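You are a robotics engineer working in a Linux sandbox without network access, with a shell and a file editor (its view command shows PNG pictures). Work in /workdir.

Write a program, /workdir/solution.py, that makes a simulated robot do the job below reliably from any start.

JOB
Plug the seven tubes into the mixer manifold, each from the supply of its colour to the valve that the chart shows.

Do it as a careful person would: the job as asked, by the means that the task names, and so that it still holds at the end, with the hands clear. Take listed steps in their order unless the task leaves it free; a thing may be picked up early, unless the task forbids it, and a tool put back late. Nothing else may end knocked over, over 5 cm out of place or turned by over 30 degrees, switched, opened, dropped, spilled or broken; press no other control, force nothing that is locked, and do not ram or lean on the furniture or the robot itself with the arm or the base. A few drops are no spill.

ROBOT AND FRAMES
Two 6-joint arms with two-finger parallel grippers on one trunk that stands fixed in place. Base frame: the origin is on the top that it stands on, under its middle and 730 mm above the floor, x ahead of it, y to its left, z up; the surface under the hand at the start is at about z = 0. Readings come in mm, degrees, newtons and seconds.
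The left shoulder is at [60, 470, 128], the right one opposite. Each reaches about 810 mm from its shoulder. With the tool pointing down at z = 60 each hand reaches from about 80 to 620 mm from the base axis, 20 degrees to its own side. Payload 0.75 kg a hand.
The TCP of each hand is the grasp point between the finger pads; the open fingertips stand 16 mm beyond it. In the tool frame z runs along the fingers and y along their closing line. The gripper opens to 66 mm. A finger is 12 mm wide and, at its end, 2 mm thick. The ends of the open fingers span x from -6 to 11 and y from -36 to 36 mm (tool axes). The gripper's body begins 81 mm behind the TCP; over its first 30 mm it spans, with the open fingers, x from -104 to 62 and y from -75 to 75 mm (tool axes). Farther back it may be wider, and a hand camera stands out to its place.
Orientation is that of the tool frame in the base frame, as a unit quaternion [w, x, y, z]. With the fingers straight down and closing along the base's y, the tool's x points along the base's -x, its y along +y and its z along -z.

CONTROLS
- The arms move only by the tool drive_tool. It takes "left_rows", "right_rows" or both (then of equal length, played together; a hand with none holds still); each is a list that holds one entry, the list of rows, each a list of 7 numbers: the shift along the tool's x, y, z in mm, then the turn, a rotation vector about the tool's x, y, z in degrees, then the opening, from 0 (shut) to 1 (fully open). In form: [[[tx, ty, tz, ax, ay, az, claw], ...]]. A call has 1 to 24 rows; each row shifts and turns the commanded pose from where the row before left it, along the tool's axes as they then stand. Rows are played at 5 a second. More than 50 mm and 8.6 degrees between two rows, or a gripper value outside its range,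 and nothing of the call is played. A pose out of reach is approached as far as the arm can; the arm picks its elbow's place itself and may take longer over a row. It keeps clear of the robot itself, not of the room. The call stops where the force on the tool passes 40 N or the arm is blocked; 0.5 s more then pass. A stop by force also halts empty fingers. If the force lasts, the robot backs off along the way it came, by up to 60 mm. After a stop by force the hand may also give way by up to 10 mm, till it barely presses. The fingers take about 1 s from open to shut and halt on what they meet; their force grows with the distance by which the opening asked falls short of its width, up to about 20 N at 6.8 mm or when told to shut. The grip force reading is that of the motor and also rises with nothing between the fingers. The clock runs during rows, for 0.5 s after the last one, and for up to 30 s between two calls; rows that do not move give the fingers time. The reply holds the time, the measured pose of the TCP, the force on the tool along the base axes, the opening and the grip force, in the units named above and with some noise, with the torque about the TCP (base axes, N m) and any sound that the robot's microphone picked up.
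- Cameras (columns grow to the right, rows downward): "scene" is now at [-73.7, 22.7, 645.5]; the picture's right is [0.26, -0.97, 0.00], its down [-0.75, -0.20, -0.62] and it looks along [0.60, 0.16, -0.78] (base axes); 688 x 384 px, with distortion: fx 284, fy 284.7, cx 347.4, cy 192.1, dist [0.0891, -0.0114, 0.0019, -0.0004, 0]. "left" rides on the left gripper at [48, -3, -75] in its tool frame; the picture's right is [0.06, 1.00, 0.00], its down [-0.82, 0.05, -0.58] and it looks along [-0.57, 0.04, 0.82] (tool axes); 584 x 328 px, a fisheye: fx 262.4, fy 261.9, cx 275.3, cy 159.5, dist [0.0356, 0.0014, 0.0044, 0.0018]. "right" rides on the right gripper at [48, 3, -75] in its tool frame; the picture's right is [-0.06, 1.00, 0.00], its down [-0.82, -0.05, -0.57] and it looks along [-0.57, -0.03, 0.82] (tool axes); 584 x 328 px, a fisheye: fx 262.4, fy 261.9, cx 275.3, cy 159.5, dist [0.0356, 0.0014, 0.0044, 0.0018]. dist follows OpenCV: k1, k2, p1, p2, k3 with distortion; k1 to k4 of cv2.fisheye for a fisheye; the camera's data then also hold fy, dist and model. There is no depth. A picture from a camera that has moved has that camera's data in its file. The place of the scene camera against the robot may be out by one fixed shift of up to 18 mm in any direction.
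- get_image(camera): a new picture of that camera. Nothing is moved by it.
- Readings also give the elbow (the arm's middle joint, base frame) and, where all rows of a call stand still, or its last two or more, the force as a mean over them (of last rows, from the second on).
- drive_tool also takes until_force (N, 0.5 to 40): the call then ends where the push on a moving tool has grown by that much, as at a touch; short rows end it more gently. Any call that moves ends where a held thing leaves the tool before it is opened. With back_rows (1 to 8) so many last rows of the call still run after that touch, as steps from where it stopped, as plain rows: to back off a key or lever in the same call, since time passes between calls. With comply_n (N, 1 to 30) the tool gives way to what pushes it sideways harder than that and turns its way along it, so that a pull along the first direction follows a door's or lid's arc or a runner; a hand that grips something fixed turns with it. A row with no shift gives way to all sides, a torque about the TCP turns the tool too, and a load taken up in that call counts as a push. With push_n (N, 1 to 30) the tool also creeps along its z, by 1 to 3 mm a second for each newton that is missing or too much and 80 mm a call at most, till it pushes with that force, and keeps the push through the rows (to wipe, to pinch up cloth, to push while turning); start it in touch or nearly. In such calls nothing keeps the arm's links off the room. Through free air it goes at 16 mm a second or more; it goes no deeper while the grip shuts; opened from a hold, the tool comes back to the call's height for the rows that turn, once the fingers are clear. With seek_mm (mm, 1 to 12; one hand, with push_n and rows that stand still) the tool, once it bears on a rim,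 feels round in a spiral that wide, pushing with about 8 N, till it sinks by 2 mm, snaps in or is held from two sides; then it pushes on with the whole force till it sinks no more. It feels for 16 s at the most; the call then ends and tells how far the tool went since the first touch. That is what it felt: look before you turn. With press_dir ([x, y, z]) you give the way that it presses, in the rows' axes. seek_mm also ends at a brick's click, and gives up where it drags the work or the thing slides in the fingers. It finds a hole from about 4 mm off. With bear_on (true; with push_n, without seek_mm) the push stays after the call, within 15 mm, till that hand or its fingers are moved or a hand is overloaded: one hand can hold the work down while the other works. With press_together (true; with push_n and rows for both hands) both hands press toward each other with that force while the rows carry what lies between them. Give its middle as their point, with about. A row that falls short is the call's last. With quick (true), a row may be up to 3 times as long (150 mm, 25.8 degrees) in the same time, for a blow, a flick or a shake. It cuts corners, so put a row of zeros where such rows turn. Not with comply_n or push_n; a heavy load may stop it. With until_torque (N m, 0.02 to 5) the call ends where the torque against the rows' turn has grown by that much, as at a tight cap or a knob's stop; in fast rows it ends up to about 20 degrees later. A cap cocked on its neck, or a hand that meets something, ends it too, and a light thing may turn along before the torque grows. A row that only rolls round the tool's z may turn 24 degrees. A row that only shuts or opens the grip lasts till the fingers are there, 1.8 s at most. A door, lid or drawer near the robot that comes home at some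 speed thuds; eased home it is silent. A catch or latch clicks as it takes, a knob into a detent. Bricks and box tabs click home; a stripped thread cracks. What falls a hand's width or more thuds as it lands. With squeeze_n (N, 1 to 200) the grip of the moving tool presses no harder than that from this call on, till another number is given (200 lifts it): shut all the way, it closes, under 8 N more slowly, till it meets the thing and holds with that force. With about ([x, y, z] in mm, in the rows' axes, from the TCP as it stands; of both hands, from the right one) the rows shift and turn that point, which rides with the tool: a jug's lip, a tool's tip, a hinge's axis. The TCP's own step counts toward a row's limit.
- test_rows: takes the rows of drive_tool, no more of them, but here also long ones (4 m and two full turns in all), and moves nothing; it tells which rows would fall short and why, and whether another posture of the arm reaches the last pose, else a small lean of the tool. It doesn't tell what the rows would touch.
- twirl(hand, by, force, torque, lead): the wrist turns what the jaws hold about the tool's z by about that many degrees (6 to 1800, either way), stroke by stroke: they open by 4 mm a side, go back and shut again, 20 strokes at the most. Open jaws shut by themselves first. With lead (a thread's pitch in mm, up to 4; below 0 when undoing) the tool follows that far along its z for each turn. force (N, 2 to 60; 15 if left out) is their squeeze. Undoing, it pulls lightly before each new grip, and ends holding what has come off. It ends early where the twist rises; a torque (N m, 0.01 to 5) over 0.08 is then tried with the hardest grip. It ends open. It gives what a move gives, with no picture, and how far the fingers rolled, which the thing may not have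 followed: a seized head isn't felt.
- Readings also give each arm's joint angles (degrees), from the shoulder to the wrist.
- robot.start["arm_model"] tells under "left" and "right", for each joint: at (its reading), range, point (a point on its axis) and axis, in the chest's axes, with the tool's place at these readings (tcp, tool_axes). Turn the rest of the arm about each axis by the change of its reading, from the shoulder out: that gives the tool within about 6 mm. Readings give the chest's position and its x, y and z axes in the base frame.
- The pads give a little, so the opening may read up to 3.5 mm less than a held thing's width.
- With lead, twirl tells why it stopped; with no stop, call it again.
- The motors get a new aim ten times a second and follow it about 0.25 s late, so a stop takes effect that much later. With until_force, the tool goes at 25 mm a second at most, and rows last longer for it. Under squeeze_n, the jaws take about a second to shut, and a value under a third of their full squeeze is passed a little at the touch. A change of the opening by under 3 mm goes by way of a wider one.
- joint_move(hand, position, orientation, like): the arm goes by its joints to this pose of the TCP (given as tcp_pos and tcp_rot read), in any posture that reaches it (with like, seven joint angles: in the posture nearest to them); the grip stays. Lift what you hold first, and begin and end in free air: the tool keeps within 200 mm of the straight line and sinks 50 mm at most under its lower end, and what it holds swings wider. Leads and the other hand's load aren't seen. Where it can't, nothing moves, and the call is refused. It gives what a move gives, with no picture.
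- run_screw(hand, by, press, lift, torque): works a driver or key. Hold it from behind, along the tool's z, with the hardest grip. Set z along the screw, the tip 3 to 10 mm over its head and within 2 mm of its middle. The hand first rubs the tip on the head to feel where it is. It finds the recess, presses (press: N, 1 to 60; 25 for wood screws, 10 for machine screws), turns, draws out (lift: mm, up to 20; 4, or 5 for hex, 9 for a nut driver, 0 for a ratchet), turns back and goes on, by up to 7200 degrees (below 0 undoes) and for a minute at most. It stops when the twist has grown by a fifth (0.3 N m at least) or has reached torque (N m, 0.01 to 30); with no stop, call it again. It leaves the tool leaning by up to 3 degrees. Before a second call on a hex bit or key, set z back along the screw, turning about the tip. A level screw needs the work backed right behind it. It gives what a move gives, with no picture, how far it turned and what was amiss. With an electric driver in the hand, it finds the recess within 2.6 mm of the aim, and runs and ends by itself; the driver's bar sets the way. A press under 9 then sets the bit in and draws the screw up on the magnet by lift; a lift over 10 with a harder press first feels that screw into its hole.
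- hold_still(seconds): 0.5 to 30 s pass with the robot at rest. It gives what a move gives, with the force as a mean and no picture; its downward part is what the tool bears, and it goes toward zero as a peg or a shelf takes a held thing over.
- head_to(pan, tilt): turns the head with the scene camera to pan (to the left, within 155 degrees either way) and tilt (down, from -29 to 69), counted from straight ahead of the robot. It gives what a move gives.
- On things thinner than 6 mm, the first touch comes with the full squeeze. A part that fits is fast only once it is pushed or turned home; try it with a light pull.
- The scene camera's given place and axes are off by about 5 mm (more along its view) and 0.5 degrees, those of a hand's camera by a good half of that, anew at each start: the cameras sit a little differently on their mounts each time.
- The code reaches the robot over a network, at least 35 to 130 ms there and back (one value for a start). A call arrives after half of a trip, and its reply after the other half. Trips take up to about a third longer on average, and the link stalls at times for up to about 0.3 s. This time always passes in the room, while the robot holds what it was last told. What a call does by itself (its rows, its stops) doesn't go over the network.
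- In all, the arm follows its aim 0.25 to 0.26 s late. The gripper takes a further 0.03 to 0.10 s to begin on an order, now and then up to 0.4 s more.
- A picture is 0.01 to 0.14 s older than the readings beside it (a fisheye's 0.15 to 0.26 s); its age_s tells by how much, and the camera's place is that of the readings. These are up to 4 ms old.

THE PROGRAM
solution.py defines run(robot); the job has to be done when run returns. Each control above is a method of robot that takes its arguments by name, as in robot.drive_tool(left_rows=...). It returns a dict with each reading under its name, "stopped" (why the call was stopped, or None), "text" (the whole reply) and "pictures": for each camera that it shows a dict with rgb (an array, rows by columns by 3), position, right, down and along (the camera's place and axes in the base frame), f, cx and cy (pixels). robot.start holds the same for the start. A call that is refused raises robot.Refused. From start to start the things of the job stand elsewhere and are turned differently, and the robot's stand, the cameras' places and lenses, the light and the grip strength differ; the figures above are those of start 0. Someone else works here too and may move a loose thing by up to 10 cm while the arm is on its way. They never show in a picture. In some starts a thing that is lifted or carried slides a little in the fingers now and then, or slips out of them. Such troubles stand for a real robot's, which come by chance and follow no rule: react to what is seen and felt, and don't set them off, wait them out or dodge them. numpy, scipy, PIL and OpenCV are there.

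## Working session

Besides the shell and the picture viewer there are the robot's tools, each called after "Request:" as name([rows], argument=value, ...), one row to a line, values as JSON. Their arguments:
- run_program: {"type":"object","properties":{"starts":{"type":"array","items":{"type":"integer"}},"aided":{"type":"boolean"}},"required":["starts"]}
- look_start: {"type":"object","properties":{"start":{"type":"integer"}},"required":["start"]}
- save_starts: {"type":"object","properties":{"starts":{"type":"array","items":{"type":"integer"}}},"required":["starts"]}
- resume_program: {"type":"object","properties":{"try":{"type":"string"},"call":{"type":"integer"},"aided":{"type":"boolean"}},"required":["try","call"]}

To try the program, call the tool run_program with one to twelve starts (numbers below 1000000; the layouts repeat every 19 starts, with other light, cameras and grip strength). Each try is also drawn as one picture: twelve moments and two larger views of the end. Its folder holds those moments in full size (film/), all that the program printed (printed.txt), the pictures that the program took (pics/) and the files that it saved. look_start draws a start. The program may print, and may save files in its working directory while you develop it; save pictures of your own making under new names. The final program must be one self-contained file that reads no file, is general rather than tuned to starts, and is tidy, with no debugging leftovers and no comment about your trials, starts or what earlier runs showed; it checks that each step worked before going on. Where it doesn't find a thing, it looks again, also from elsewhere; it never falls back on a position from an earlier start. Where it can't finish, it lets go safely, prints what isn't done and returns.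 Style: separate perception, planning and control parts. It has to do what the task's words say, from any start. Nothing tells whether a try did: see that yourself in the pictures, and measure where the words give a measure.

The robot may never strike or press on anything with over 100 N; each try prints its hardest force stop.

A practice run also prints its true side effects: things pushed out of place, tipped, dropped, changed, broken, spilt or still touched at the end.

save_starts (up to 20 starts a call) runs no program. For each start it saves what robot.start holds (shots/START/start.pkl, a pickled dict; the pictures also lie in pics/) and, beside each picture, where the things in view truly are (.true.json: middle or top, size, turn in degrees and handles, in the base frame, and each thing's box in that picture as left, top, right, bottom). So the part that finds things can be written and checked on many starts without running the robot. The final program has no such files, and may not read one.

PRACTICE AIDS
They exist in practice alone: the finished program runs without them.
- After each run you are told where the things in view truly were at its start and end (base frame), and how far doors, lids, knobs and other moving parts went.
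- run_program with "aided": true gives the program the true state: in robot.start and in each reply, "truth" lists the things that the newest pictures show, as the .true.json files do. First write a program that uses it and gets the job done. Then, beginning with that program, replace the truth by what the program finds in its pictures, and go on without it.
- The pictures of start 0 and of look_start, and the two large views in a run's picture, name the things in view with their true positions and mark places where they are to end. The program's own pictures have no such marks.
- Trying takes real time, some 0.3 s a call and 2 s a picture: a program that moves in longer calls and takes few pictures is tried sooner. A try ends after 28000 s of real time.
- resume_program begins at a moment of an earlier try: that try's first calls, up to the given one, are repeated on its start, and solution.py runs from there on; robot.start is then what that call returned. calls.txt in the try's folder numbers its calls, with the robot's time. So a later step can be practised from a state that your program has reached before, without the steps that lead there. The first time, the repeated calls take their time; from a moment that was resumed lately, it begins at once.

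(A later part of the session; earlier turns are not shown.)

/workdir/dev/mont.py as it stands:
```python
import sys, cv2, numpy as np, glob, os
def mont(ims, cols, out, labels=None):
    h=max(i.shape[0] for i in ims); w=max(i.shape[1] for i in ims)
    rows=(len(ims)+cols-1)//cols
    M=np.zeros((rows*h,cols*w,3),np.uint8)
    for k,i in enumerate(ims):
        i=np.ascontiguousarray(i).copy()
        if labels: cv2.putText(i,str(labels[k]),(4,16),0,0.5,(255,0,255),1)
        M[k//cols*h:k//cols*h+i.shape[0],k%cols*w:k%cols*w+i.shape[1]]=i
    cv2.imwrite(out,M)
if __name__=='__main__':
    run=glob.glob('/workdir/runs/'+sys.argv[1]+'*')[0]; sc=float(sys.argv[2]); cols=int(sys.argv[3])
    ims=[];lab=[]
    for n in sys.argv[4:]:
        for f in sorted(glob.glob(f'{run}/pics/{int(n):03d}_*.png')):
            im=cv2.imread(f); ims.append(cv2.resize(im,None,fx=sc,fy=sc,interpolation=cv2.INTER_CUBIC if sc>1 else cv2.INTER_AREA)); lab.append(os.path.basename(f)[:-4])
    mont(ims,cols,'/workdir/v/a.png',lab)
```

```bash
cd /workdir && diff -r keep/src_064 src; cat dev/t84.py; echo ------; cat dev/t101.py; echo -----; cat dev/x10.py dev/x11.py; cat dev/build.sh
```

```text
diff -r keep/src_064/30_kinematics.py src/30_kinematics.py
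49a50
>         elbow_gap = SIDE_WALL - elbow[1] - max(60, 88 * np.cos(np.radians(q[0])))
52c53
<                    q[4] - 10, (SIDE_WALL - 60 - elbow[1]) / 5, (length(level(wrist - self.shoulder)) - 60) / 3)
---
>                    q[4] - 10, elbow_gap / 5, (length(level(wrist - self.shoulder)) - 60) / 3)
diff -r keep/src_064/32_room.py src/32_room.py
136a137,139
>     def stretched(pose):
>         return pose.shifted(110 * heading(model.sense * model.joints(pose)[0]))
> 
147c150
<                     [upright(a), upright(b)])
---
>                     [upright(a), upright(b)], [stretched(a), b], [a, stretched(b)], [stretched(a), stretched(b)])
diff -r keep/src_064/33_grips.py src/33_grips.py
183,185c183,185
< def valve_sides(model, grip):
<     """The hand's bearings from a valve that the wrist can turn to from this grip without wringing the tube."""
<     return (180, 170, 190, 200, 210, 220) if model.joints(grip)[5] < 0 else (100, 90, 110, 80, 120, 130, 140)
---
> def wrist_turns_to_front(model, grip):
>     """Whether the hand can come round to the manifold's front from this grip without wringing the tube."""
>     return model.joints(grip)[5] < 0
193c193,194
<         grip = Pose(plug.p, plug_axes(pin, side)) * AIR_GRIP
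---
>         axes = plug_axes(pin, side)
>         grip = grip_in_reach(model, Pose(plug.p, axes), AIR_GRIP)
197,198c198
<         last = valve_sides(model, grip)[0]
<         twist = angle_between(turn_onto(pin, -Z) @ plug_axes(pin, side)[:, 0], heading(last))
---
>         twist = angle_between(turn_onto(pin, -Z) @ axes[:, 0], -X)
201,202c201,203
<             options.append((room_left - 0.06 * twist - 0.08 * abs(roll) - 0.1 * (180 - last), side))
<     return max(options, key=lambda option: option[0])[1] if options else None
---
>             cost = 0.06 * twist + 0.08 * abs(roll) + angle_between(grip.R[:, 1], axes @ AIR_GRIP.R[:, 1])
>             options.append((wrist_turns_to_front(model, grip), room_left - cost, side))
>     return max(options, key=lambda option: option[:2])[2] if options else None
diff -r keep/src_064/60_job.py src/60_job.py
343c343,346
<         """Puts the free plug of a tube that stands in its supply into its valve."""
---
>         """Puts the free plug of a tube that stands in its supply into its valve.
> 
>         A plug that hangs too far to the left for that is only led to the front, to be taken anew there.
>         """
353,354c356,360
<             seat = room.seat(socket)
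<             side, path = plan_way(room, arm.model, colour, seat, held, valve_sides(arm.model, arm.goal),
---
>             if direct := wrist_turns_to_front(arm.model, arm.goal):
>                 seat, sides = room.seat(socket), (180, 170, 190, 200, 210, 220)
>             else:
>                 seat, sides = Pose(level(supply.p, 15) + 150 * heading(205), supply.R), range(130, 70, -10)
>             side, path = plan_way(room, arm.model, colour, seat, held, sides,
358c364,365
<             self.insert(colour, held, socket, side)
---
>             if direct:
>                 self.insert(colour, held, socket, side)
exec(open('dev/lib.py').read())
from multiprocessing import Pool
K=Kinematics(shot(0),'left'); RM=dict(rooms()); AZ=range(30,301,10)
def case(a):
    s,c,az=a; room=copy.deepcopy(RM[s])
    for o in COLOURS[COLOURS.index(c)+1:]:
        room.courses[o]=bent_tube(room.seat(room.socket_of(o,0)),room.seat(room.socket_of(o,1)))
    sup=room.seat(room.socket_of(c,0)); seat=room.seat(room.socket_of(c,1))
    for z in range(38,200,4):
        tilt=42+(z-38)*0.32
        plug=Pose(level(sup.p+162*heading(az),z),plug_axes(np.sin(np.radians(tilt))*heading(az)-np.cos(np.radians(tilt))*Z))
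        co=bent_tube(sup,plug)
        if room.solid_distance(plug([25*Z,11*Z-7*X])).min()>2 and room.tube_distance(co[20:]).min()>1: break
    else: return 'x'
    room.courses[c]=co
    side=plan_hanging_grip(room,K,c,plug,sup)
    if side is None: return 'G'
    tool=grip_in_reach(K,Pose(plug.p,plug_axes(plug.R[:,2],side)),AIR_GRIP); held=AIR_GRIP.inverse(); plug=tool*held; sides=(180,170,190,200,210,220)
    if not wrist_turns_to_front(K,tool): seat,sides=Pose(level(sup.p,15)+150*heading(205),sup.R),range(130,70,-10)
    try: sd,path=plan_way(room,K,c,seat,held,sides,partial(plan_arch,K,held,plug,sup,seat))
    except Setback: return 'P' if K.joints(tool)[5]<0 else 'Q'
    if room.clearances(path,hand_balls(14))[0].min()<0: return 'C'
    if sd>150: return '.'
    l=room.clearances(path[3:]+[path[-1].backed(30)],hand_balls(28),[c])[1].min()
    return 'o' if l>0 else str(min(9,int(-l/4)))
if __name__=='__main__':
    print(' '*10+''.join(str(a//100) for a in AZ)); print(' '*10+''.join(str(a//10%10) for a in AZ))
    with Pool(os.cpu_count()) as P:
        for c in COLOURS:
            print('%-8s'%c,*['%2d'%s*0+' '+''.join(P.map(case,[(s,c,a) for a in AZ])) for s in (0,5,6,9,4)])
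------
exec(open('dev/lib.py').read())
np.set_printoptions(precision=0,suppress=True)
K=Kinematics(shot(0),'left'); B=hand_balls(28)
for d in sorted(glob.glob('runs/06[345]*')):
    L=Log(d[5:]); RF=[(c[1],L.un(c[3])) for c in L.d['calls'] if c[0]=='refit_plug']
    for n,a,r in L.calls('plan_hanging_grip'):
        if r is None or (d.endswith('065_start28') and 830<n<1340): continue
        room,_,colour,plug,supply=a; rf=[p for m,p in RF if n<m<n+8]
        if not rf: continue
        out=[]
        for p in (plug,rf[0]):
            g=grip_in_reach(K,Pose(p.p,plug_axes(p.R[:,2],r)),AIR_GRIP)
            out.append(room.clearances([g.backed(b) for b in (0,10,20,30,70)],B)[0])
        F=max([length(m[7]) for m in L.d['moves'] if n<m[1]<n+9] or [0])
        if min(map(min,out))<5: print(d[5:],n,colour,room.manifold.local(rf[0].p),'pin',plug.R[:,2]*10,rf[0].R[:,2]*10,*out,'F %.0f'%F)
for name,ns in (('065_start28',(497,744)),('065_start57000',(474,))):
    L=Log(name)
    for n,a,r in L.calls('plan_hanging_grip',ns=ns):
        room,_,colour,plug,supply=a; pin=plug.R[:,2]; print(name,n,colour,room.manifold.local(plug.p),pin*10)
        for roll in range(-105,16,15):
            side = turn(pin, roll) @ (unit(level(plug.p - supply.p)) + Z)
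            grip = grip_in_reach(K,Pose(plug.p, plug_axes(pin, side)),AIR_GRIP)
            tools = [grip.backed(back) for back in (0, 30, 70)]
            solid, loose = np.min(room.clearances(tools, hand_balls(PLUG_OPENING), [colour]), axis=1)
            print('   ',roll,'%.0f %.0f'%(solid,loose),np.array([*map(K.margin,tools)]),K.joints(grip),'*' if np.allclose(side,r) else '')
-----
# the tube is made to lean toward another bearing as its first plug goes in
_pr=plan_raise
_AZ=[]
def plan_raise(model, held, start, seat, side):
    if not _AZ: _AZ.append(np.random.default_rng(int(DBG['job'].robot.start['pictures']['scene']['rgb'].sum())))
    az=float(_AZ[0].choice([10,25,40,55,70]))
    path=first_in_reach(model, held, (
        [start, Pose(start.p + [15, -40, 110], turn(Z, yaw) @ start.R),
         Pose(np.array([max(start.p[0] + 60, 260), y, 200]), leaning(62, toward, 55)),
         Pose(np.array([seat.p[0] - 40, min(seat.p[1], y + 100), 230]), leaning(side + 10, 175, 35)),
         Pose(level(seat.p, 230)-40*X, leaning(side, 100, 40)),
         Pose(level(seat.p, 220)-40*X, leaning(side, az, lean)),
         Pose(level(seat.p, 160), leaning(side, az, 22)), Pose(seat.p + 55 * Z, leaning(side, az, 10))]
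        for lean, yaw, toward, y in product((45,35),(-10, -25, 0), (205, 220, 235), (120, 60))))
    say('FORCED',az,bool(path))
    return path or _pr(model, held, start, seat, side)
_rec('plan_way', lambda r, room, m, c, seat, *a: '%s side %s' % (c, r[0]))
_rec('plan_hanging_grip')
# each free plug is first led far to the left and let go
_DONE=set(); _PH=[False]
_phg,_pw,_wf=plan_hanging_grip,plan_way,wrist_turns_to_front
def plan_hanging_grip(room, model, colour, plug, supply):
    global wrist_turns_to_front
    _PH[0]=False
    if colour not in _DONE:
        _DONE.add(colour)
        wrist_turns_to_front=lambda m,g: not _wf(m,g)
        try: side=_phg(room, model, colour, plug, supply)
        finally: wrist_turns_to_front=_wf
        _PH[0]=True
        return side
    return _phg(room, model, colour, plug, supply)
def plan_way(room, model, colour, seat, held, sides, path_to):
    if _PH[0] and sides[0]==130:
        _PH[0]=False; supply=path_to.args[3]; say('LED LEFT')
        seat=Pose(level(supply.p,15)+150*heading(78),supply.R)
        return _pw(room, model, colour, seat, held, (60,70,80,90), partial(plan_arch,*path_to.args[:4],seat))
    return _pw(room, model, colour, seat, held, sides, path_to)
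#!/bin/bash
# build.sh [extra files...] : src + extras -> solution.py
cd /workdir; cat src/*.py "$@" > solution.py; python3 -m py_compile solution.py && wc -l solution.py
```

```bash
cd /workdir && cat src/50_arm.py src/14_plug.py; cat dev/dbg.py dev/x1.py
```

```text
# ======================================================================================
# Control
# ======================================================================================

class Arm:
    """Drives one arm to true poses, making up for its joints' offsets, sag and friction."""

    # Degrees by which a joint's command must lead: for weight, for friction, and for each N m.
    SAG = np.array([0.0, -0.5, 0.0, 0.3, 0.0, -0.1])
    PLAY = np.array([0.08, 0.7, 0.45, 0.2, 0.3, 0.15])
    GIVE = np.array([0.55, 0.2, 0.26, 0.7, 0.7, 0.0])

    def __init__(self, robot, side, room):
        self.robot, self.side, self.room, self.other = robot, side, room, None
        self.model = Kinematics(robot.start, side)
        self.reading = robot.start
        self.offsets, self.sense, self.trim = np.zeros(6), np.zeros(6), np.zeros(3)
        self.aim = self.goal = self.reported
        self.opening = min(self.width, 66.0)
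        self.mount = self.reported.inverse() * View(self.picture()).pose

    def read(self, name):
        return np.array(self.reading[f"{self.side}_{name}"], float)

    @property
    def reported(self):
        return Pose(self.read("tcp_pos"), Rotation.from_quat(np.roll(self.read("tcp_rot"), -1)).as_matrix())

    @property
    def pose(self):
        return self.model.pose(self.model.joints(self.reported) + self.offsets)

    @property
    def width(self):
        return float(self.read("width"))

    def correct(self, offsets):
        self.goal = self.model.pose(self.model.joints(self.goal) + offsets - self.offsets)
        self.offsets = offsets

    def picture(self):
        return self.robot.get_image(camera=self.side)["pictures"][self.side]

    def look(self):
        view = View(self.picture())
        view.pose = self.pose * self.mount
        view.hide_fingers(self.pose, self.width)
        return view

    def play(self, aims):
        """Commands these poses, one a row; returns what was heard meanwhile."""
        steps = [self.aim]
        for aim in aims:
            last = steps[-1]
            swing = turn_vector(last.R.T @ aim.R)
            count = int(max(length(aim.p - last.p) / 48, length(swing) / 8.4)) + 1
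            steps += [Pose(last.p + t * (aim.p - last.p), last.R @ turn_by(t * swing))
                      for t in np.arange(1, count + 1) / count]
        heard = []
        for first in range(0, len(steps) - 1, 24):
            part = steps[first:first + 25]
            rows = [[*a.local(b.p).round(6).tolist(), *turn_vector(a.R.T @ b.R).round(6).tolist(), self.opening / 66.0]
                    for a, b in zip(part, part[1:])]
            self.reading = self.robot.drive_tool(**{f"{self.side}_rows": [rows]})
            self.aim = part[-1]
            heard += re.findall(r"heard: (.*)", self.reading["text"])
            if self.reading["stopped"] or "out of reach" in self.reading["text"]:
                stopped = self.reading["stopped"]
                for arm in (self.other, self) if stopped else (self,):
                    arm.restart(self.reading)
                raise Setback(f"the {self.side} arm fell short: {stopped or 'out of reach'}")
        return " ".join(heard)

    def restart(self, reading):
        """Lets commands count from where the tool has got to; after a stop, both arms need that."""
        self.reading = reading
        self.aim, self.goal, self.trim = self.reported, self.pose, np.zeros(3)
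        place, axes, joints = (self.read(name).tolist() for name in ("tcp_pos", "tcp_rot", "joint angles"))
        with contextlib.suppress(self.robot.Refused):
            self.reading = self.robot.joint_move(hand=self.side, position=place, orientation=axes, like=joints)

    def follow(self, path, rest=0, force=None):
        """Goes through these true poses, exerting force if given, and stays for rest rows."""
        aims, before = [], self.model.joints(self.goal.shifted(self.trim))
        for pose in path:
            q = self.model.joints(pose.shifted(self.trim))
            self.sense = np.clip(self.sense + (q - before) / 0.05, -1, 1)
            command = q - self.offsets + self.SAG + self.PLAY * self.sense
            if force is not None:
                command += self.GIVE * self.model.torques(q, force)
            aims.append(self.model.pose(np.clip(command, *(self.model.limits + [1, -1]).T)))
            before = q
        self.goal = path[-1]
        return self.play(aims + aims[-1:] * rest)

    def move(self, *stops, step=30.0, rest=0, force=None):
        return self.follow(path_through(self.model, [self.goal, *stops], step), rest, force)

    def travel(self, goal, load=(), step=30.0):
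        """Goes to goal by a free way; load is the balls of what the hand carries."""
        self.trim = np.zeros(3)
        balls = np.vstack([hand_balls(max(self.width, self.opening)), *load])
        self.follow(plan_route(self.room, self.model, self.goal, goal, balls, step), rest=1)
        if length(self.error()) > 25:
            self.restart(self.reading)
            raise Setback(f"the {self.side} hand is not where it was sent")

    def error(self, point=(0, 0, 0)):
        return self.pose(point) - self.goal(point)

    def approach(self, goal, step, point=(0, 0, 0)):
        """Moves on from free air, making up for how far this point of the tool is off now."""
        error = 0.8 * self.error(point)
        self.trim, self.goal = self.trim - error, self.goal.shifted(error)
        return self.move(goal, step=step)

    def lower_to_touch(self, most):
        """Returns whether the hand met something within most mm."""
        for _ in range(2 * most):
            if self.read("contact_force")[2] < 5:
                self.move(self.goal.shifted(-0.5 * Z))
        return self.read("contact_force")[2] >= 5

    def grip(self, opening):
        self.opening = opening
        self.play([self.aim] * 2)
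        return self.width


# ---- Plugs ----

def plug_edges():
    """Points on a plug's edges: place, direction, normals of the two faces, painted, sharp."""
    rows = []
    bands = [(z, BODY_RADIUS, 1, 1) for z in (-8.5, -3, 3, 8.5)]
    bands += [(-15, 4.3, 1, 0), (-22, 2.9, 1, 0), (-28, 2.9, 1, 0), (15, 3.7, 0, 0), (20, 3.7, 0, 0)]
    for angle in range(0, 360, 45):
        face, corner, next_face = heading(angle + np.array([0, 22.5, 45]))
        rows += [(z * Z + 1.082 * radius * corner, Z, face, next_face, painted, sharp)
                 for z, radius, painted, sharp in bands]
        across = np.cross(Z, face)
        rows += [(BODY_HALF * end + BODY_RADIUS * face + shift * across, across, face, end, 1, 1)
                 for end in (Z, -Z) for shift in (-1.5, 1.5)]
    return [np.array(column, np.float32) for column in zip(*rows)]


PLUG_EDGES = plug_edges()


def plug_scores(views, colour, places, turns, gap):
    """How well plugs at these poses match the edges and colours seen gap mm to either side."""
    points, along, first, second, painted, sharp = PLUG_EDGES
    total = 0.0
    for view in views:
        to_eye = np.einsum("ni,nij->nj", view.pose.p - places, turns)[:, None] - points
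        facing = ((to_eye * first).sum(-1) > 0).astype(int) + ((to_eye * second).sum(-1) > 0)
        n, k = np.nonzero((facing == 1) | ((facing == 2) & (sharp > 0)))
        outline, ray = facing[n, k] == 1, to_eye[n, k]
        outward = np.cross(along[k], unit(ray))
        weight = (0.3 + 0.7 * length(outward)) * np.where(outline, 1.0, 0.35 * ramp(gap, 1.2, 0.6))
        outward = unit(outward) * np.sign((outward * (first + second)[k]).sum(-1, keepdims=True))
        outward *= np.maximum(gap, length(ray) / view.focal[0])[:, None]
        pairs = np.einsum("nij,snj->sni", turns[n], [points[k] - outward, points[k] + outward]) + places[n]
        uv = view.project(pairs)
        (inner, outer), tint = sample(view.balanced, uv), sample(view.tints[colour], uv)
        step = length(inner - outer) / (length(inner + outer) / 2 + 0.2)
        edge = step / (step + 0.15)
        if colour == "white":
            fits = ramp(np.ptp(inner, axis=-1) / (inner.max(-1) + 0.01), 0.3, 0.15) * ramp(inner.max(-1), 0.3, 0.55)
            match = 1.3 * edge * fits + 0.4 * tint[0] - 0.4 * outline * tint[1]
        else:
            match = edge * ramp(tint[0], 0, 0.4) + 0.6 * outline * (tint[0] - tint[1])
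        match = np.where(painted[k] > 0, match, 0.5 * edge)
        seen = sample(view.clear, uv).min(0)
        total += np.bincount(n, weight * seen * match, len(places)) / np.bincount(n, weight, len(places))
    return total / len(views)


def fit_plug(views, colour, guesses, spread, doubt=None, score=plug_scores):
    """The best plug pose near the guesses, and its score.

    spread gives the first search steps along and about the plug's axes (mm, degrees);
    doubt(places, turns) is taken off the scores.
    """
    random = np.random.default_rng(0)
    places, turns = np.array([g.p for g in guesses]), np.array([g.R for g in guesses])
    for shrink in np.geomspace(1, 0.06, 14):
        parents = random.integers(len(places), size=300)
        steps = random.normal(size=(len(parents), 6)) * spread * shrink ** np.repeat([1, 0.75], 3)
        places = np.vstack([places, places[parents] + np.einsum("nij,nj->ni", turns[parents], steps[:, :3])])
        turns = np.vstack([turns, turns[parents] @ turn_by(steps[:, 3:])])
        scores = score(views, colour, places, turns, gap=2.2 * shrink)
        order = np.argsort((doubt(places, turns) if doubt else 0) - scores)[:int(8 + 40 * shrink)]
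        places, turns = places[order], turns[order]
    return Pose(places[0], turns[0]), scores[order[0]]


def plug_axes(pin, up=Z):
    y = unit(np.cross(pin, up))
    return np.stack([np.cross(y, unit(pin)), y, unit(pin)], -1)


def near(guess, scales):
    """A doubt that grows with the distance from guess, along and about its axes."""
    def doubt(places, turns):
        errors = np.hstack([guess.local(places), turn_vector(guess.R.T @ turns)]) / scales
        return 0.02 * (np.sqrt(1 + errors ** 2) - 1).sum(-1)
    return doubt


def find_lying_plug(views, tube):
    """The plug at the left end of a tube on the table."""
    end, inner = (0, 12) if tube.points[0, 1] > tube.points[-1, 1] else (-1, -13)
    guess = Pose(level(tube.points[end], BODY_RADIUS), plug_axes(level(tube.points[end] - tube.points[inner])))
    return fit_plug(views, tube.colour, [guess], (2, 2, 5, 6, 4, 8), near(guess, (1.5, 5, 12, 12, 4, 10)))[0]


def straightened(views, tube):
    """A tube whose middle is hidden, as a straight line on the table between its two plugs."""
    ends = tube.points[[0, -1]]
    guesses = [Pose(level(a, 12), plug_axes(level(a - b))) for a, b in (ends, ends[::-1])]
    plugs = [fit_plug(views, tube.colour, [guess], (4, 4, 6, 6, 6, 12), near(guess, (10, 10, 15, 15, 15, 45)))[0]
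             for guess in guesses]
    return Tube(tube.colour, level(np.linspace(plugs[0].p, plugs[1].p, len(tube.points)), TUBE_RADIUS), tube.seen)


def trace_standing_tube(views, colour, seat, solid_distance):
    """Grows the smooth course from a seated plug that distant views agree on best; None if none shows."""
    tints = [blur(cv2.dilate(view.tints[colour], np.ones((3, 3))), 1.5 if view.fisheye else 0.5) for view in views]
    random, count = np.random.default_rng(0), 31
    step = PLUG_SPACING / (count + 4)
    courses, scores = seat(np.outer(np.arange(5), -step * Z))[None], np.zeros(1)
    for _ in range(count):
        parents = random.integers(len(courses), size=15000)
        ahead = unit(courses[parents, -1] - courses[parents, -2])
        bent = unit(ahead + 0.2 * random.normal(size=ahead.shape))
        ends = courses[parents, -1] + step * bent
        singly = np.mean([view.at(tint, ends) * view.sees(ends) for view, tint in zip(views, tints)], axis=0)
        grown = (scores[parents] + agreed_tint(views, tints, ends) + 0.5 * singly - 2.5 * length(bent - ahead) ** 2
                 - 5 * (np.minimum(solid_distance(ends), ends[:, 2]) < 2))
        order = np.argsort(-grown)
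        _, distinct = np.unique(np.round(np.hstack([ends / 4.5, bent / 0.4]))[order], axis=0, return_index=True)
        kept = order[np.sort(distinct)[:1200]]
        courses, scores = np.hstack([courses[parents[kept]], ends[kept, None]]), grown[kept]
    if scores[0] < 0.3 * count:
        return None
    return ndimage.zoom(courses[0], (step / 2, 1), order=1)


def find_hanging_plug(views, colour, course, solid_distance):
    """Searches the space round the end of a course for the plug; None if it is not there."""
    end, ahead = course[-1], unit(course[-1] - course[-20])
    span = np.arange(-42, 43, 3.0)
    grid = np.stack(np.meshgrid(span, span, span), -1).reshape(-1, 3) + end
    grid = grid[np.minimum(solid_distance(grid), grid[:, 2]) > 5]
    for view in views:
        marks = view.tints[colour]
        if colour == "white":
            value = view.balanced.min(-1)
            marks = cv2.morphologyEx(blur(value, 1), cv2.MORPH_GRADIENT, np.ones((21, 21))) * 3 * (value > 0.5)
        grid = grid[view.at(blur(marks, 2) * view.clear, grid) > 0.45]
        if not len(grid):
            return None
    found = []
    for tilt, part in product((-20, 5, 30), np.array_split(grid, len(grid) // 2000 + 1)):
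        turns = np.tile(plug_axes(ahead) @ turn(Y, -tilt), (len(part), 1, 1))
        found += zip(plug_scores(views, colour, part, turns, gap=2.5), part, turns)
    found.sort(key=lambda entry: -entry[0])
    fits, doubt = [], near(Pose(end, plug_axes(ahead)), (15, 10, 20, 10, 15, np.inf))
    while found and len(fits) < 3:
        close = [length(p - found[0][1]) < 12 for _, p, _ in found[:3000]]
        guesses = [Pose(p, R) for (_, p, R), is_close in zip(found, close) if is_close][:10]
        fits.append(fit_plug(views, colour, guesses, (2, 2, 2.5, 12, 12, 20), doubt))
        found = [entry for entry, is_close in zip(found, close) if not is_close]
    return max(fits, key=lambda fit: fit[1] - doubt(fit[0].p[None], fit[0].R[None])[0])[0]


def refit_plug(views, colour, plug):
    """A plug's pose from more views; its place along its axis is the least certain."""
    fits = [fit_plug(views, colour, [plug.backed(shift)], (2, 2, 2, 6, 6, 12)) for shift in (0, 8, -8)]
    return max(fits, key=lambda fit: fit[1])[0]


def held_edges():
    """The edges of a plug seen from behind and a little from +x: place, direction, weight."""
    rows = []
    for z, radius, widest, step, shifts, weight in ((BODY_HALF, BODY_RADIUS, 45, 45, (-2, 0, 2), 1.3),
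                                                    (-BODY_HALF, BODY_RADIUS, 135, 45, (-2, 0, 2), 1.0),
                                                    (-BODY_HALF, 5.2, 90, 30, (0,), 0.6),
                                                    (SLEEVE_END, 3.6, 60, 30, (0,), 0.6)):
        for face in heading(np.arange(-widest, widest + 1, step)):
            across = np.cross(Z, face)
            rows += [(z * Z + radius * face + shift * across, across, weight) for shift in shifts]
    rows += [(z * Z + 1.082 * BODY_RADIUS * heading(angle), Z, 0.5)
             for z in (-6, 0, 6) for angle in (-67.5, -22.5, 22.5, 67.5)]
    return [np.array(column) for column in zip(*rows)]


HELD_EDGES = held_edges()
HELD_FACES = np.array([BODY_RADIUS * heading(angle) + z * Z for angle in (-45, 0, 45) for z in np.linspace(-7, 7, 6)])


def held_scores(views, colour, places, turns, gap):
    """As plug_scores, for a plug between the fingers; its side faces must be in sight and even."""
    points, along, weight = HELD_EDGES
    total = 0.0
    for view in views:
        uv, ahead, faces = (view.project(np.einsum("nij,kj->nki", turns, p) + places[:, None])
                            for p in (points, points + along, HELD_FACES))
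        across = unit((ahead - uv)[..., ::-1] * [1, -1]) * max(1.0, 1.5 * gap)
        a, b = sample(view.balanced, uv + across), sample(view.balanced, uv - across)
        step = length(a - b) / (length(a + b) / 2 + 0.2)
        edge = step / (step + 0.15)
        shades = sample(view.balanced, faces).reshape(len(places), 3, -1, 3)
        uneven = length(np.ptp(shades, axis=2)) / (length(shades.mean(2)) + 0.2)
        painted = sample(view.tints[colour], faces).reshape(len(places), 3, -1).mean(2)
        in_sight = ramp(np.sum((view.pose.p - places) * turns[:, :, 0], -1), 12, 22)
        edge[:, :9] *= np.repeat(in_sight[:, None] * ramp(uneven, 1.0, 0.15) * (0.8 + 0.4 * painted), 3, axis=1)
        total += edge @ weight / weight.sum()
    return total / len(views)


def find_held_plug(views, colour, guess):
    """Between the pads a plug can only slide and pitch."""
    return fit_plug(views, colour, [guess], (1.5, 0.4, 2, 0.3, 6, 0.5), near(guess, (5, 1, 2, 1, 8, 2)), held_scores)


# ---- development only ----
import pickle, time, traceback, functools
np.set_printoptions(precision=1, suppress=True, linewidth=200)
DBG = dict(views=[], moves=[], calls=[], truth=[], t=0)
def _wrap(owner, name, after):
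    f = owner[name] if isinstance(owner, dict) else getattr(owner, name)
    def g(*a, **k):
        r = f(*a, **k); after(r, *a, **k); return r
    if isinstance(owner, dict): owner[name] = g
    else: setattr(owner, name, g)
class Tap:
    def __init__(s, robot): s.r = robot; s.start = robot.start; s.Refused = robot.Refused; s.n = 0
    def __getattr__(s, name):
        def g(**k):
            r = getattr(s.r, name)(**k); s.n += 1; DBG['n'] = s.n
            DBG['truth'] = r.get('truth', []); DBG['t'] = r.get('time', DBG['t'])
            for l in r['text'].split('\n'):
                if l.startswith('heard'): say(l)
            return r
        return g
def say(*a): print('[%d %.0f]' % (DBG.get('n', 0), DBG['t']), *a)
def _view(v, owner):
    v.id = len(DBG['views']); arm = isinstance(owner, Arm)
    DBG['views'].append(dict(png=cv2.imencode('.png', v.rgb)[1], pose=(v.pose.p, v.pose.R), focal=v.focal, centre=v.centre, dist=v.dist, fisheye=v.fisheye,
        tool=(owner.pose.p, owner.pose.R) if arm else None, width=owner.width if arm else None, truth=DBG['truth'], n=DBG['n'], where=[f.name for f in traceback.extract_stack() if f.name not in ('g', '_view')][-3:]))
def _plain(x):
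    if isinstance(x, View): return ('view', x.id, x.pose.p, x.pose.R, bool(x.clear.all()))
    if isinstance(x, Pose): return ('pose', x.p, x.R)
    if isinstance(x, Tube): return ('tube', x.colour, x.points, x.seen)
    if isinstance(x, Room): return ('room', _plain(vars(x)))
    if isinstance(x, (list, tuple)): return [_plain(y) for y in x]
    if isinstance(x, dict): return {k: _plain(y) for k, y in x.items()}
    return None if callable(x) or isinstance(x, Kinematics) else x
def _true(colour, plug):
    P = [t for t in DBG['truth'] if t['name'] == colour + ' plug']
    if not P or plug is None: return ''
    t = min(P, key=lambda t: length(t['centre'] - plug.p))
    return 'err %s tilt %.0f/%s' % (plug(3 * Z) - t['centre'], angle_between(plug.R[:, 2], -Z), t.get('tilt'))
def _rec(name, show=None):
    def after(r, *a, **k):
        DBG['calls'].append((name, DBG['n'], _plain(a), _plain(r)))
        m = show and show(r, *a)
        if m is not None and m is not False: say(name, m)
    if name in globals(): _wrap(globals(), name, after)
def _ids(vs): return [v.id for v in vs]
_wrap(Arm, 'look', _view); _wrap(Job, 'scene', _view)
def _move(r, arm, aims):
    DBG['moves'].append((arm.side, DBG['n'], arm.model.joints(arm.aim), arm.model.joints(arm.reported), arm.model.joints(arm.goal) - arm.offsets, arm.sense.copy(), arm.trim.copy(),
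                         arm.read('contact_force'), arm.read('ft_torque'), arm.width, arm.pose.p - arm.goal.p))
    if VERBOSE and any(f.name in VERBOSE for f in traceback.extract_stack()): say('  ', arm.side[0], arm.goal.p, 'err', arm.pose.p - arm.goal.p, 'F', arm.read('contact_force'), 'w', arm.width, 'o', np.array(arm.reading[('left' if arm.side=='right' else 'right')+'_contact_force']))
_wrap(Arm, 'play', _move)
_rec('refit_plug', lambda r, v, c, g: '%s %s moved %s %s' % (_ids(v), c, r.p - g.p, _true(c, r)))
_rec('fit_plug', lambda r, v, c, *a: not v[0].clear.all() and not any(f.name in ('find_hanging_plug', 'refit_plug') for f in traceback.extract_stack()) and '%s %s %s pin %s score %.2f %s' % (_ids(v), c, r[0].p, r[0].R[:, 2] * 10, r[1], '' if v[0].clear.all() else _true(c, r[0])))
_rec('find_held_plug', lambda r, v, c, g: '%s %s %s slant %.1f score %.2f %s' % (_ids(v), c, r[0].p, angle_between(r[0].R[:, 2], Z), r[1], _true(c, DBG['job'].left.pose * r[0])))
_rec('find_hanging_plug', lambda r, v, c, s, *a: r and 'az %.0f dist %.0f z %.0f off %s %s %s' % (bearing(r.p - s[0]) % 360, length(level(r.p - s[0])), r.p[2], r.p - s[-1], _ids(v), _true(c, r)))
_rec('trace_standing_tube')
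_rec('track_manifold', lambda r, v, g, *a: (v.id, r and '%s %s' % (r.p - g.p, turn_vector(r.R @ g.R.T))))
_rec('trace_tube')
_rec('lies_on', lambda r, a, b, v: (a.colour, b.colour, bool(r)))
_rec('plan_carry', lambda r, room, m, t, p: r and '%s grip %s z %s release %s over %d' % (t.colour, r[0][0].p, r[0][0].R[:, 2] * 10, r[0][3].p, r[1]))
_wrap(globals(), 'calibrate', lambda r, m, mt, s, *a: len(s) > 4 and say('cal', r[0], r[1].p, r[2].p, r[3]))
VERBOSE = False
def debugged(body):
    def run(robot):
        t0 = time.time()
        try:
            body(Tap(robot))
        except Exception as e:
            say([(f.name, f.lineno) for f in traceback.extract_tb(e.__traceback__) if f.name != 'g'][2:], repr(e))
        finally:
            DBG.pop('job', None); pickle.dump(DBG, open('log.pkl', 'wb'))
        say('real', time.time() - t0); print(' ' * 3000)
    return run
VERBOSE=()
_rec('plan_swing', lambda r, room, m, t, *a: '%s lever %s grip %s out %s' % (t.colour, r[0], r[1].p, r[2].p))
_rec('plan_lever', lambda r, room, m, s, x, *y: '%s %s M %s %s' % (x, s, room.manifold.p, turn_vector(room.manifold.R)))
_wrap(Room,'pinned_points',lambda r,room,t: len(r) and say('pinned',t.colour,r[0],r[-1]))
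_init=Setback.__init__
def _si(s,*a):
    _init(s,*a); say('SETBACK',[f.name for f in traceback.extract_stack() if f.name not in('g','_si')][-4:],*a, DBG['job'].left.read('joint angles') if 'job' in DBG else '')
Setback.__init__=_si
_wrap(Job,'__init__',lambda r,job,*a: DBG.update(job=job))
_rec('hole_contrasts', lambda r,*a: round(float(r.max()),2))
_run=run
@debugged
def run(robot):
    _run(robot); DBG['job'].scene()
```

```bash
cd /workdir && ls runs/065_start28 runs/065_start28/film | head -40; grep -n "SETBACK" runs/065_start28/printed.txt | head -20; cat dev/t90.py; cat dev/lib.py
```

```text
runs/065_start28:
calls.txt
film
film.png
log.pkl
pics
printed.txt
solution.py

runs/065_start28/film:
00_0s.png
01_478s.png
02_1173s.png
03_1520s.png
04_1919s.png
05_2078s.png
06_2257s.png
07_2376s.png
08_2505s.png
09_2596s.png
10_2657s.png
11_2724s.png
37:[124 211] SETBACK ['attempt', 'plug_next_end', 'plug_valve', 'find_free_plug'] the free red plug was not found [  56.5    5.6    0.    70.5   15.2   88.5 -166. ]
95:[353 588] SETBACK ['attempt', 'plug_next_end', 'plug_valve', 'find_free_plug'] the free orange plug was not found [ 29.1   0.1   0.   80.2  34.9 104.5 148.1]
183:[752 1287] SETBACK ['approach', 'move', 'follow', 'play'] the left arm fell short: stopped in row 3 (left hand): the force on the tool passed its limit at 56 N (the readings are from after the stop); the commanded pose is now the measured one [ 55.1   8.5   0.  143.2 -60.6  67.  -74.1]
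190:[777 1330] SETBACK ['attempt', 'plug_next_end', 'plug_valve', 'take_plug'] the fingers missed the white plug [ 26.8   0.9   0.  106.1  28.5  54.3 -35.3]
197:[804 1385] SETBACK ['approach', 'move', 'follow', 'play'] the left arm fell short: stopped in row 3 (left hand): the force on the tool passed its limit at 56 N (the readings are from after the stop); the commanded pose is now the measured one [ 54.4   8.3   0.  143.4 -60.4  66.4 -75.1]
204:[832 1444] SETBACK ['approach', 'move', 'follow', 'play'] the left arm fell short: stopped in row 3 (left hand): the force on the tool passed its limit at 55 N (the readings are from after the stop); the commanded pose is now the measured one [ 53.4   7.9   0.  144.1 -61.7  65.2 -73.3]
211:[860 1501] SETBACK ['approach', 'move', 'follow', 'play'] the left arm fell short: stopped in row 3 (left hand): the force on the tool passed its limit at 50 N (the readings are from after the stop); the commanded pose is now the measured one [ 54.    8.    0.  143.7 -60.6  65.7 -75.5]
218:[888 1558] SETBACK ['approach', 'move', 'follow', 'play'] the left arm fell short: stopped in row 4 (left hand): the force on the tool passed its limit at 54 N (the readings are from after the stop); the commanded pose is now the measured one [ 54.6   8.3   0.  144.3 -61.7  66.1 -73.9]
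225:[914 1612] SETBACK ['approach', 'move', 'follow', 'play'] the left arm fell short: out of reach [  45.8   -9.2    0.   150.3  -56.    48.3 -111. ]
262:[1071 1875] SETBACK ['approach', 'move', 'follow', 'play'] the left arm fell short: stopped in row 3 (left hand): the force on the tool passed its limit at 54 N (the readings are from after the stop); the commanded pose is now the measured one [ 56.5   9.3   0.  144.  -59.   66.2 -68.9]
269:[1093 1913] SETBACK ['attempt', 'plug_next_end', 'plug_valve', 'hover'] the white plug has moved [ 31.3  17.6   0.   71.6  21.1  71.3 -34.6]
276:[1118 1963] SETBACK ['approach', 'move', 'follow', 'play'] the left arm fell short: stopped in row 2 (left hand): the force on the tool passed its limit at 56 N (the readings are from after the stop); the commanded pose is now the measured one [ 56.2   9.4   0.  141.8 -56.1  68.1 -74.7]
283:[1146 2016] SETBACK ['approach', 'move', 'follow', 'play'] the left arm fell short: stopped in row 3 (left hand): the force on the tool passed its limit at 51 N (the readings are from after the stop); the commanded pose is now the measured one [ 56.4   9.5   0.  142.5 -57.3  67.9 -72.3]
290:[1174 2069] SETBACK ['approach', 'move', 'follow', 'play'] the left arm fell short: stopped in row 2 (left hand): the force on the tool passed its limit at 47 N (the readings are from after the stop); the commanded pose is now the measured one [ 56.7   9.6   0.  142.1 -56.5  67.8 -73.6]
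297:[1202 2121] SETBACK ['approach', 'move', 'follow', 'play'] the left arm fell short: stopped in row 3 (left hand): the force on the tool passed its limit at 59 N (the readings are from after the stop); the commanded pose is now the measured one [ 56.6   9.4   0.  143.6 -59.3  67.4 -70. ]
304:[1231 2174] SETBACK ['approach', 'move', 'follow', 'play'] the left arm fell short: stopped in row 3 (left hand): the force on the tool passed its limit at 60 N (the readings are from after the stop); the commanded pose is now the measured one [ 57.1  10.    0.  143.8 -59.2  67.7 -69.1]
309:[1246 2197] SETBACK ['attempt', 'plug_next_end', 'plug_valve', 'find_free_plug'] the white tube was not seen at its supply [ 68.9  -7.7   0.  102.3 -27.7  87.5 -71.6]
316:[1271 2248] SETBACK ['approach', 'move', 'follow', 'play'] the left arm fell short: stopped in row 3 (left hand): the force on the tool passed its limit at 55 N (the readings are from after the stop); the commanded pose is now the measured one [ 57.2  10.    0.  143.1 -58.7  68.3 -70.5]
323:[1303 2315] SETBACK ['approach', 'move', 'follow', 'play'] the left arm fell short: stopped in row 3 (left hand): the force on the tool passed its limit at 63 N (the readings are from after the stop); the commanded pose is now the measured one [ 57.   10.    0.  143.5 -58.9  67.9 -70.7]
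330:[1328 2361] SETBACK ['attempt', 'plug_next_end', 'plug_valve', 'take_plug'] the fingers missed the white plug [21.6 25.3  0.  80.1 15.8 88.6 61.7]
import pickle,sys,numpy as np
np.set_printoptions(precision=1,suppress=True,linewidth=200)
D=pickle.load(open(sys.argv[1]+'/log.pkl','rb'))
a,b=int(sys.argv[2]),int(sys.argv[3])
for m in D['moves']:
    if a<=m[1]<=b: print(m[0][0],m[1],'q',m[3],'F',m[7],'w',m[9],'err',m[10],'trim',m[6])
import glob,pickle,sys,os,json
for _f in sorted(glob.glob('/workdir/src/*.py')): exec(compile(open(_f).read(),_f,'exec'))
sys.path.append('/workdir/dev')
from mont import mont
np.set_printoptions(precision=2,suppress=True,linewidth=200)
def shot(s): return pickle.load(open(f'/workdir/shots/{s}/start.pkl','rb'))
def up(rgb,k): return cv2.resize(np.ascontiguousarray(rgb[:,:,::-1]),None,fx=k,fy=k,interpolation=cv2.INTER_CUBIC)
def dots(im,uv,k,col=(255,0,255),r=1,off=(0,0)):
    for u in uv.reshape(-1,2):
        if np.all(np.abs(u)<5000): cv2.circle(im,tuple(int(v) for v in np.round((u-off+.5)*k-.5)),r,col,-1)
def rays(v,uv):
    uv=np.asarray(uv,float).reshape(-1,1,2); K=np.array([[v.focal[0],0,v.centre[0]],[0,v.focal[1],v.centre[1]],[0,0,1]])
    n=(cv2.fisheye.undistortPoints(uv,K,v.dist[:4]) if v.fisheye else cv2.undistortPoints(uv,K,v.dist)).reshape(-1,2)
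    return unit(np.c_[n,np.ones(len(n))])@v.pose.R.T
def tcp(r,side='left'): return Pose(np.array(r[side+'_tcp_pos'],float),Rotation.from_quat(np.roll(r[side+'_tcp_rot'],-1)).as_matrix())
def calviews(s):
    """calibrated views of run 010"""
    K,x,N=pickle.load(open('/workdir/dev/sol.pkl','rb'))[s]; M=pickle.load(open('/workdir/dev/cal.pkl','rb'))[s][0]
    Mt=Pose(M.p+[x[0],x[1],x[15]],turn_by([x[16],x[17],x[2]])@M.R)
    L=pickle.load(open(f'/workdir/runs/010_start{s}/log.pkl','rb')); V=[]
    for tag,r,p in L[1:]:
        v=View(p['pictures']['left']); T=K.pose(K.joints(tcp(r))+x[3:9]); v.pose=T*Pose(x[9:12],turn_by(x[12:15]))*N; v.hide_fingers(T,66); v.truth=p.get('truth'); V.append(v)
    sc=View(L[0][2]['pictures']['scene']); F=find_manifold(sc); sc.pose.p+=Mt.p-F.p; sc.truth=L[0][2].get('truth')
    return Mt,sc,V
class Log:
    def __init__(s,run):
        s.dir=sorted(glob.glob(f'/workdir/runs/{run}'))[-1]; s.d=pickle.load(open(s.dir+'/log.pkl','rb')); s.name=os.path.basename(s.dir)
    def view(s,i):
        d=s.d['views'][i]; v=View.__new__(View); v.rgb=cv2.imdecode(d['png'],1); v.pose=Pose(*d['pose']); v.id=i
        for k in('focal','centre','dist','fisheye','truth','n','where','width'): setattr(v,k,d[k])
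        v.clear=np.pad(np.ones(np.array(v.rgb.shape[:2])-4,np.float32),2)
        if d['tool']: v.tool=Pose(*d['tool']); v.hide_fingers(v.tool,d['width'])
        return v
    def un(s,x):
        if isinstance(x,tuple):
            if x[0]=='view':
                v=s.view(x[1]); v.pose=Pose(x[2],x[3]); return v.riding(v.pose) if x[4] else v
            if x[0]=='room':
                r=Room(); vars(r).update(s.un(x[1])); return r
            return Pose(*x[1:]) if x[0]=='pose' else Tube(*x[1:])
        if isinstance(x,list): return [s.un(y) for y in x]
        if isinstance(x,dict): return {k:s.un(y) for k,y in x.items()}
        return x
    def calls(s,name,colour=None,ns=None):
        for nm,n,a,r in s.d['calls']:
            if nm==name and (colour is None or a[1]==colour) and (ns is None or n in ns): yield n,s.un(a),s.un(r)
def draw_plug(v,plug,half=45,k=3,col=(255,0,255),others=()):
    c=np.round(v.project(plug.p)).astype(int); im=up(cv2.getRectSubPix(v.rgb,(2*half+1,2*half+1),tuple(map(float,c))),k)
    for pl,cc in [(plug,col)]+[(o,(255,255,0)) for o in others]:
        p,al,f1,f2,_,sh=PLUG_EDGES[:6]; e=pl.local(v.pose.p)-p; f=((e*f1).sum(1)>0).astype(int)+((e*f2).sum(1)>0); m=(f==1)|((f==2)&(sh>0))
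        dots(im,v.project(pl(p[m])),k,cc,1,c-half)
    return im

def draw_held(v,plug,half=40,k=4):
    c=np.round(v.project(plug.p)).astype(int); im=up(cv2.getRectSubPix(v.rgb,(2*half+1,2*half+1),tuple(map(float,c))),k)
    dots(im,v.project(plug(HELD_EDGES[0])),k,(255,255,0),1,c-half); return im
def rooms():
    for s,(a,b,c,d) in pickle.load(open('/workdir/dev/rooms.pkl','rb')).items():
        r=Room(); r.manifold=Pose(a,b); r.chart=Pose(c,d); r.supplies=COLOURS; r.valves=['white','green','brown','yellow','blue','red','orange']; yield s,r
```

```bash
cd /workdir && python3 dev/t101.py 2>&1 | tail -70
```

```text
064_start18 192 blue [-85.  41.   1.] pin [-6.  5. -7.] [-5.  4. -7.] [ 6.  8. 14. 21. 56.] [ 4.  9. 14. 21. 56.] F 5
064_start24 645 brown [-121.  168.    9.] pin [-6.  3. -7.] [-6.  3. -7.] [ 7.  4.  5.  6. 26.] [ 6.  4.  5.  5. 26.] F 3
065_start24 124 red [-87. -19.  -4.] pin [-4.  3. -9.] [-4.  3. -9.] [ 3.  7. 13. 21. 18.] [ 4.  7. 12. 20. 21.] F 3
065_start24 445 green [-121.   57.    5.] pin [-6.  3. -8.] [-6.  3. -7.] [ 5.  7. 11. 15. 35.] [ 4.  5.  9. 14. 32.] F 32
065_start24 468 green [-46. 142.  10.] pin [-4.  5. -8.] [-4.  6. -7.] [-1.  7. 15. 24. 56.] [-4.  4. 12. 20. 52.] F 32
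065_start24 777 brown [-118.  174.   10.] pin [-6.  3. -7.] [-6.  3. -7.] [-1. -3. -1.  2. 26.] [-1. -3. -1.  2. 26.] F 3
065_start25 387 orange [-78.  79.  11.] pin [-5.  6. -7.] [-5.  6. -7.] [ 3. 10. 19. 28. 66.] [ 3. 10. 19. 28. 66.] F 5
065_start25 734 white [-50. 147.   5.] pin [  0.  -2. -10.] [  0.  -2. -10.] [ 1.  8. 15. 21. 52.] [ 1.  8. 15. 21. 52.] F 7
065_start28 141 red [-78.  -6.  14.] pin [-2.  5. -9.] [-3.  5. -8.] [ 4. 14. 24. 34. 74.] [ 5. 15. 25. 35. 74.] F 4
065_start28 497 green [-41. 144.   9.] pin [-2.  6. -8.] [-2.  6. -8.] [ 3. 13. 22. 32. 72.] [ 2. 12. 22. 31. 71.] F 5
065_start28 629 yellow [-76. 149.  11.] pin [-3.  5. -8.] [-3.  5. -8.] [ 1.  6. 13. 20. 49.] [ 0.  3. 10. 17. 47.] F 15
065_start28 744 white [-62. 205.   1.] pin [-2.  6. -8.] [-2.  5. -8.] [ 0.  4.  9.  9. 25.] [ 3.  6. 10. 11. 26.] F 30
065_start28 796 white [-62. 206.   0.] pin [-2.  5. -8.] [-2.  5. -8.] [ 5.  8. 12. 13. 29.] [ 3.  6. 10. 11. 26.] F 29
065_start28 824 white [-63. 205.   1.] pin [-2.  5. -8.] [-2.  5. -8.] [ 6.  9. 11. 14. 30.] [ 4.  7. 10. 12. 28.] F 16
065_start28 1407 white [-56. 191.   3.] pin [  2.   0. -10.] [  1.   0. -10.] [ 2.  6.  4.  4. 14.] [ 3.  5.  3.  4. 13.] F 2
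065_start28 1451 white [-53. 190.   1.] pin [ -0.   0. -10.] [ 4. -1. -9.] [25. 32. 39. 34. 21.] [-14.  -9.  -5.  -5. -37.] F 8
065_start57000 99 red [-79.   2.  12.] pin [-5.  5. -7.] [-5.  5. -7.] [ 3. 13. 23. 33. 72.] [ 2. 12. 22. 32. 71.] F 4
065_start57000 225 blue [-79.  45.   7.] pin [-5.  5. -7.] [-5.  5. -7.] [-2.  7. 17. 27. 66.] [-3.  7. 17. 27. 66.] F 14
065_start57000 357 orange [ 65. 128.  19.] pin [ 0.  8. -6.] [ 1.  7. -7.] [ 3. 11. 18. 26. 56.] [ 4. 12. 19. 27. 58.] F 4
065_start57000 451 green [-40. 148.   5.] pin [-3.  6. -7.] [-3.  6. -7.] [ 3.  6. 14. 23. 60.] [ 3.  6. 14. 23. 61.] F 2
065_start57000 474 green [-27. 148.  -1.] pin [-2.  5. -8.] [-3.  5. -8.] [ 1.  4. 10. 19. 57.] [ 1.  4. 11. 20. 57.] F 4
065_start57000 496 green [-40. 142.   9.] pin [-2.  5. -9.] [-2.  5. -9.] [-2.  7. 16. 25. 60.] [-3.  6. 15. 24. 59.] F 15
065_start28 497 green [-41. 144.  10.] [-2.  6. -8.]
    -105 -2 22 [35. 35. 35.] [ 61.  20. 127. -56.  78. -70.] 
    -90 -4 46 [28. 26. 24.] [ 60.  12. 134. -60.  68. -81.] 
    -75 -5 45 [20. 17. 13.] [ 56.   3. 140. -61.  57. -95.] 
    -60 -4 45 [13.  9.  3.] [  50.   -4.  143.  -57.   45. -115.] 
    -45 -3 44 [ 9.  5. -1.] [  41.   -9.  144.  -44.   34. -145.] 
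    -30 -1 44 [3. 4. 0.] [ 32. -11. 142. -17.  30. 172.] 
    -15 1 45 [9. 7. 5.] [ 23.  -8. 137.   6.  37. 135.] 
    0 3 46 [11. 10.  9.] [ 17.  -3. 131.  16.  48. 112.] *
    15 3 47 [13. 12. 11.] [ 14.   4. 124.  19.  60.  97.] 
065_start28 744 white [-62. 205.   2.] [-2.  6. -8.]
    -105 -9 8 [27. 29. 33.] [ 54.  20. 135. -60.  78. -64.] 
    -90 0 13 [20. 22. 24.] [ 53.  12. 142. -64.  68. -74.] *
    -75 -15 15 [15. 16. 11.] [ 50.   3. 147. -67.  57. -88.] 
    -60 3 15 [12.  8.  1.] [  43.   -6.  150.  -65.   45. -108.] 
    -45 23 15 [ 7.  3. -3.] [  33.  -12.  151.  -53.   33. -139.] 
    -30 38 17 [7. 4. 1.] [ 20. -15. 149. -20.  26. 164.] 
    -15 44 19 [9. 8. 6.] [ 13. -12. 143.   1.  34. 134.] 
    0 50 22 [11. 10. 10.] [  7.  -6. 137.  12.  45. 110.] 
    15 53 23 [11. 11. 11.] [  4.   1. 129.  15.  57.  95.] 
065_start57000 474 green [-27. 148.  -2.] [-2.  5. -8.]
    -105 -13 31 [40. 38. 33.] [ 54.  30. 112. -54.  84. -72.] 
    -90 -12 63 [36. 35. 35.] [ 54.  22. 120. -57.  73. -81.] 
    -75 -12 67 [29. 27. 25.] [ 52.  15. 126. -58.  61. -93.] 
    -60 -11 66 [23. 20. 16.] [  48.    8.  131.  -57.   49. -108.] 
    -45 -10 66 [17. 14. 10.] [  41.    2.  134.  -48.   37. -131.] 
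    -30 -8 67 [7. 5. 3.] [  33.   -0.  133.  -27.   30. -168.] 
    -15 -6 69 [13. 11.  8.] [ 25.   0. 130.  -0.  33. 152.] 
    0 -4 69 [14. 12. 11.] [ 19.   4. 125.  15.  43. 124.] 
    15 -1 70 [15. 14. 12.] [ 15.  10. 118.  21.  55. 106.] 
```

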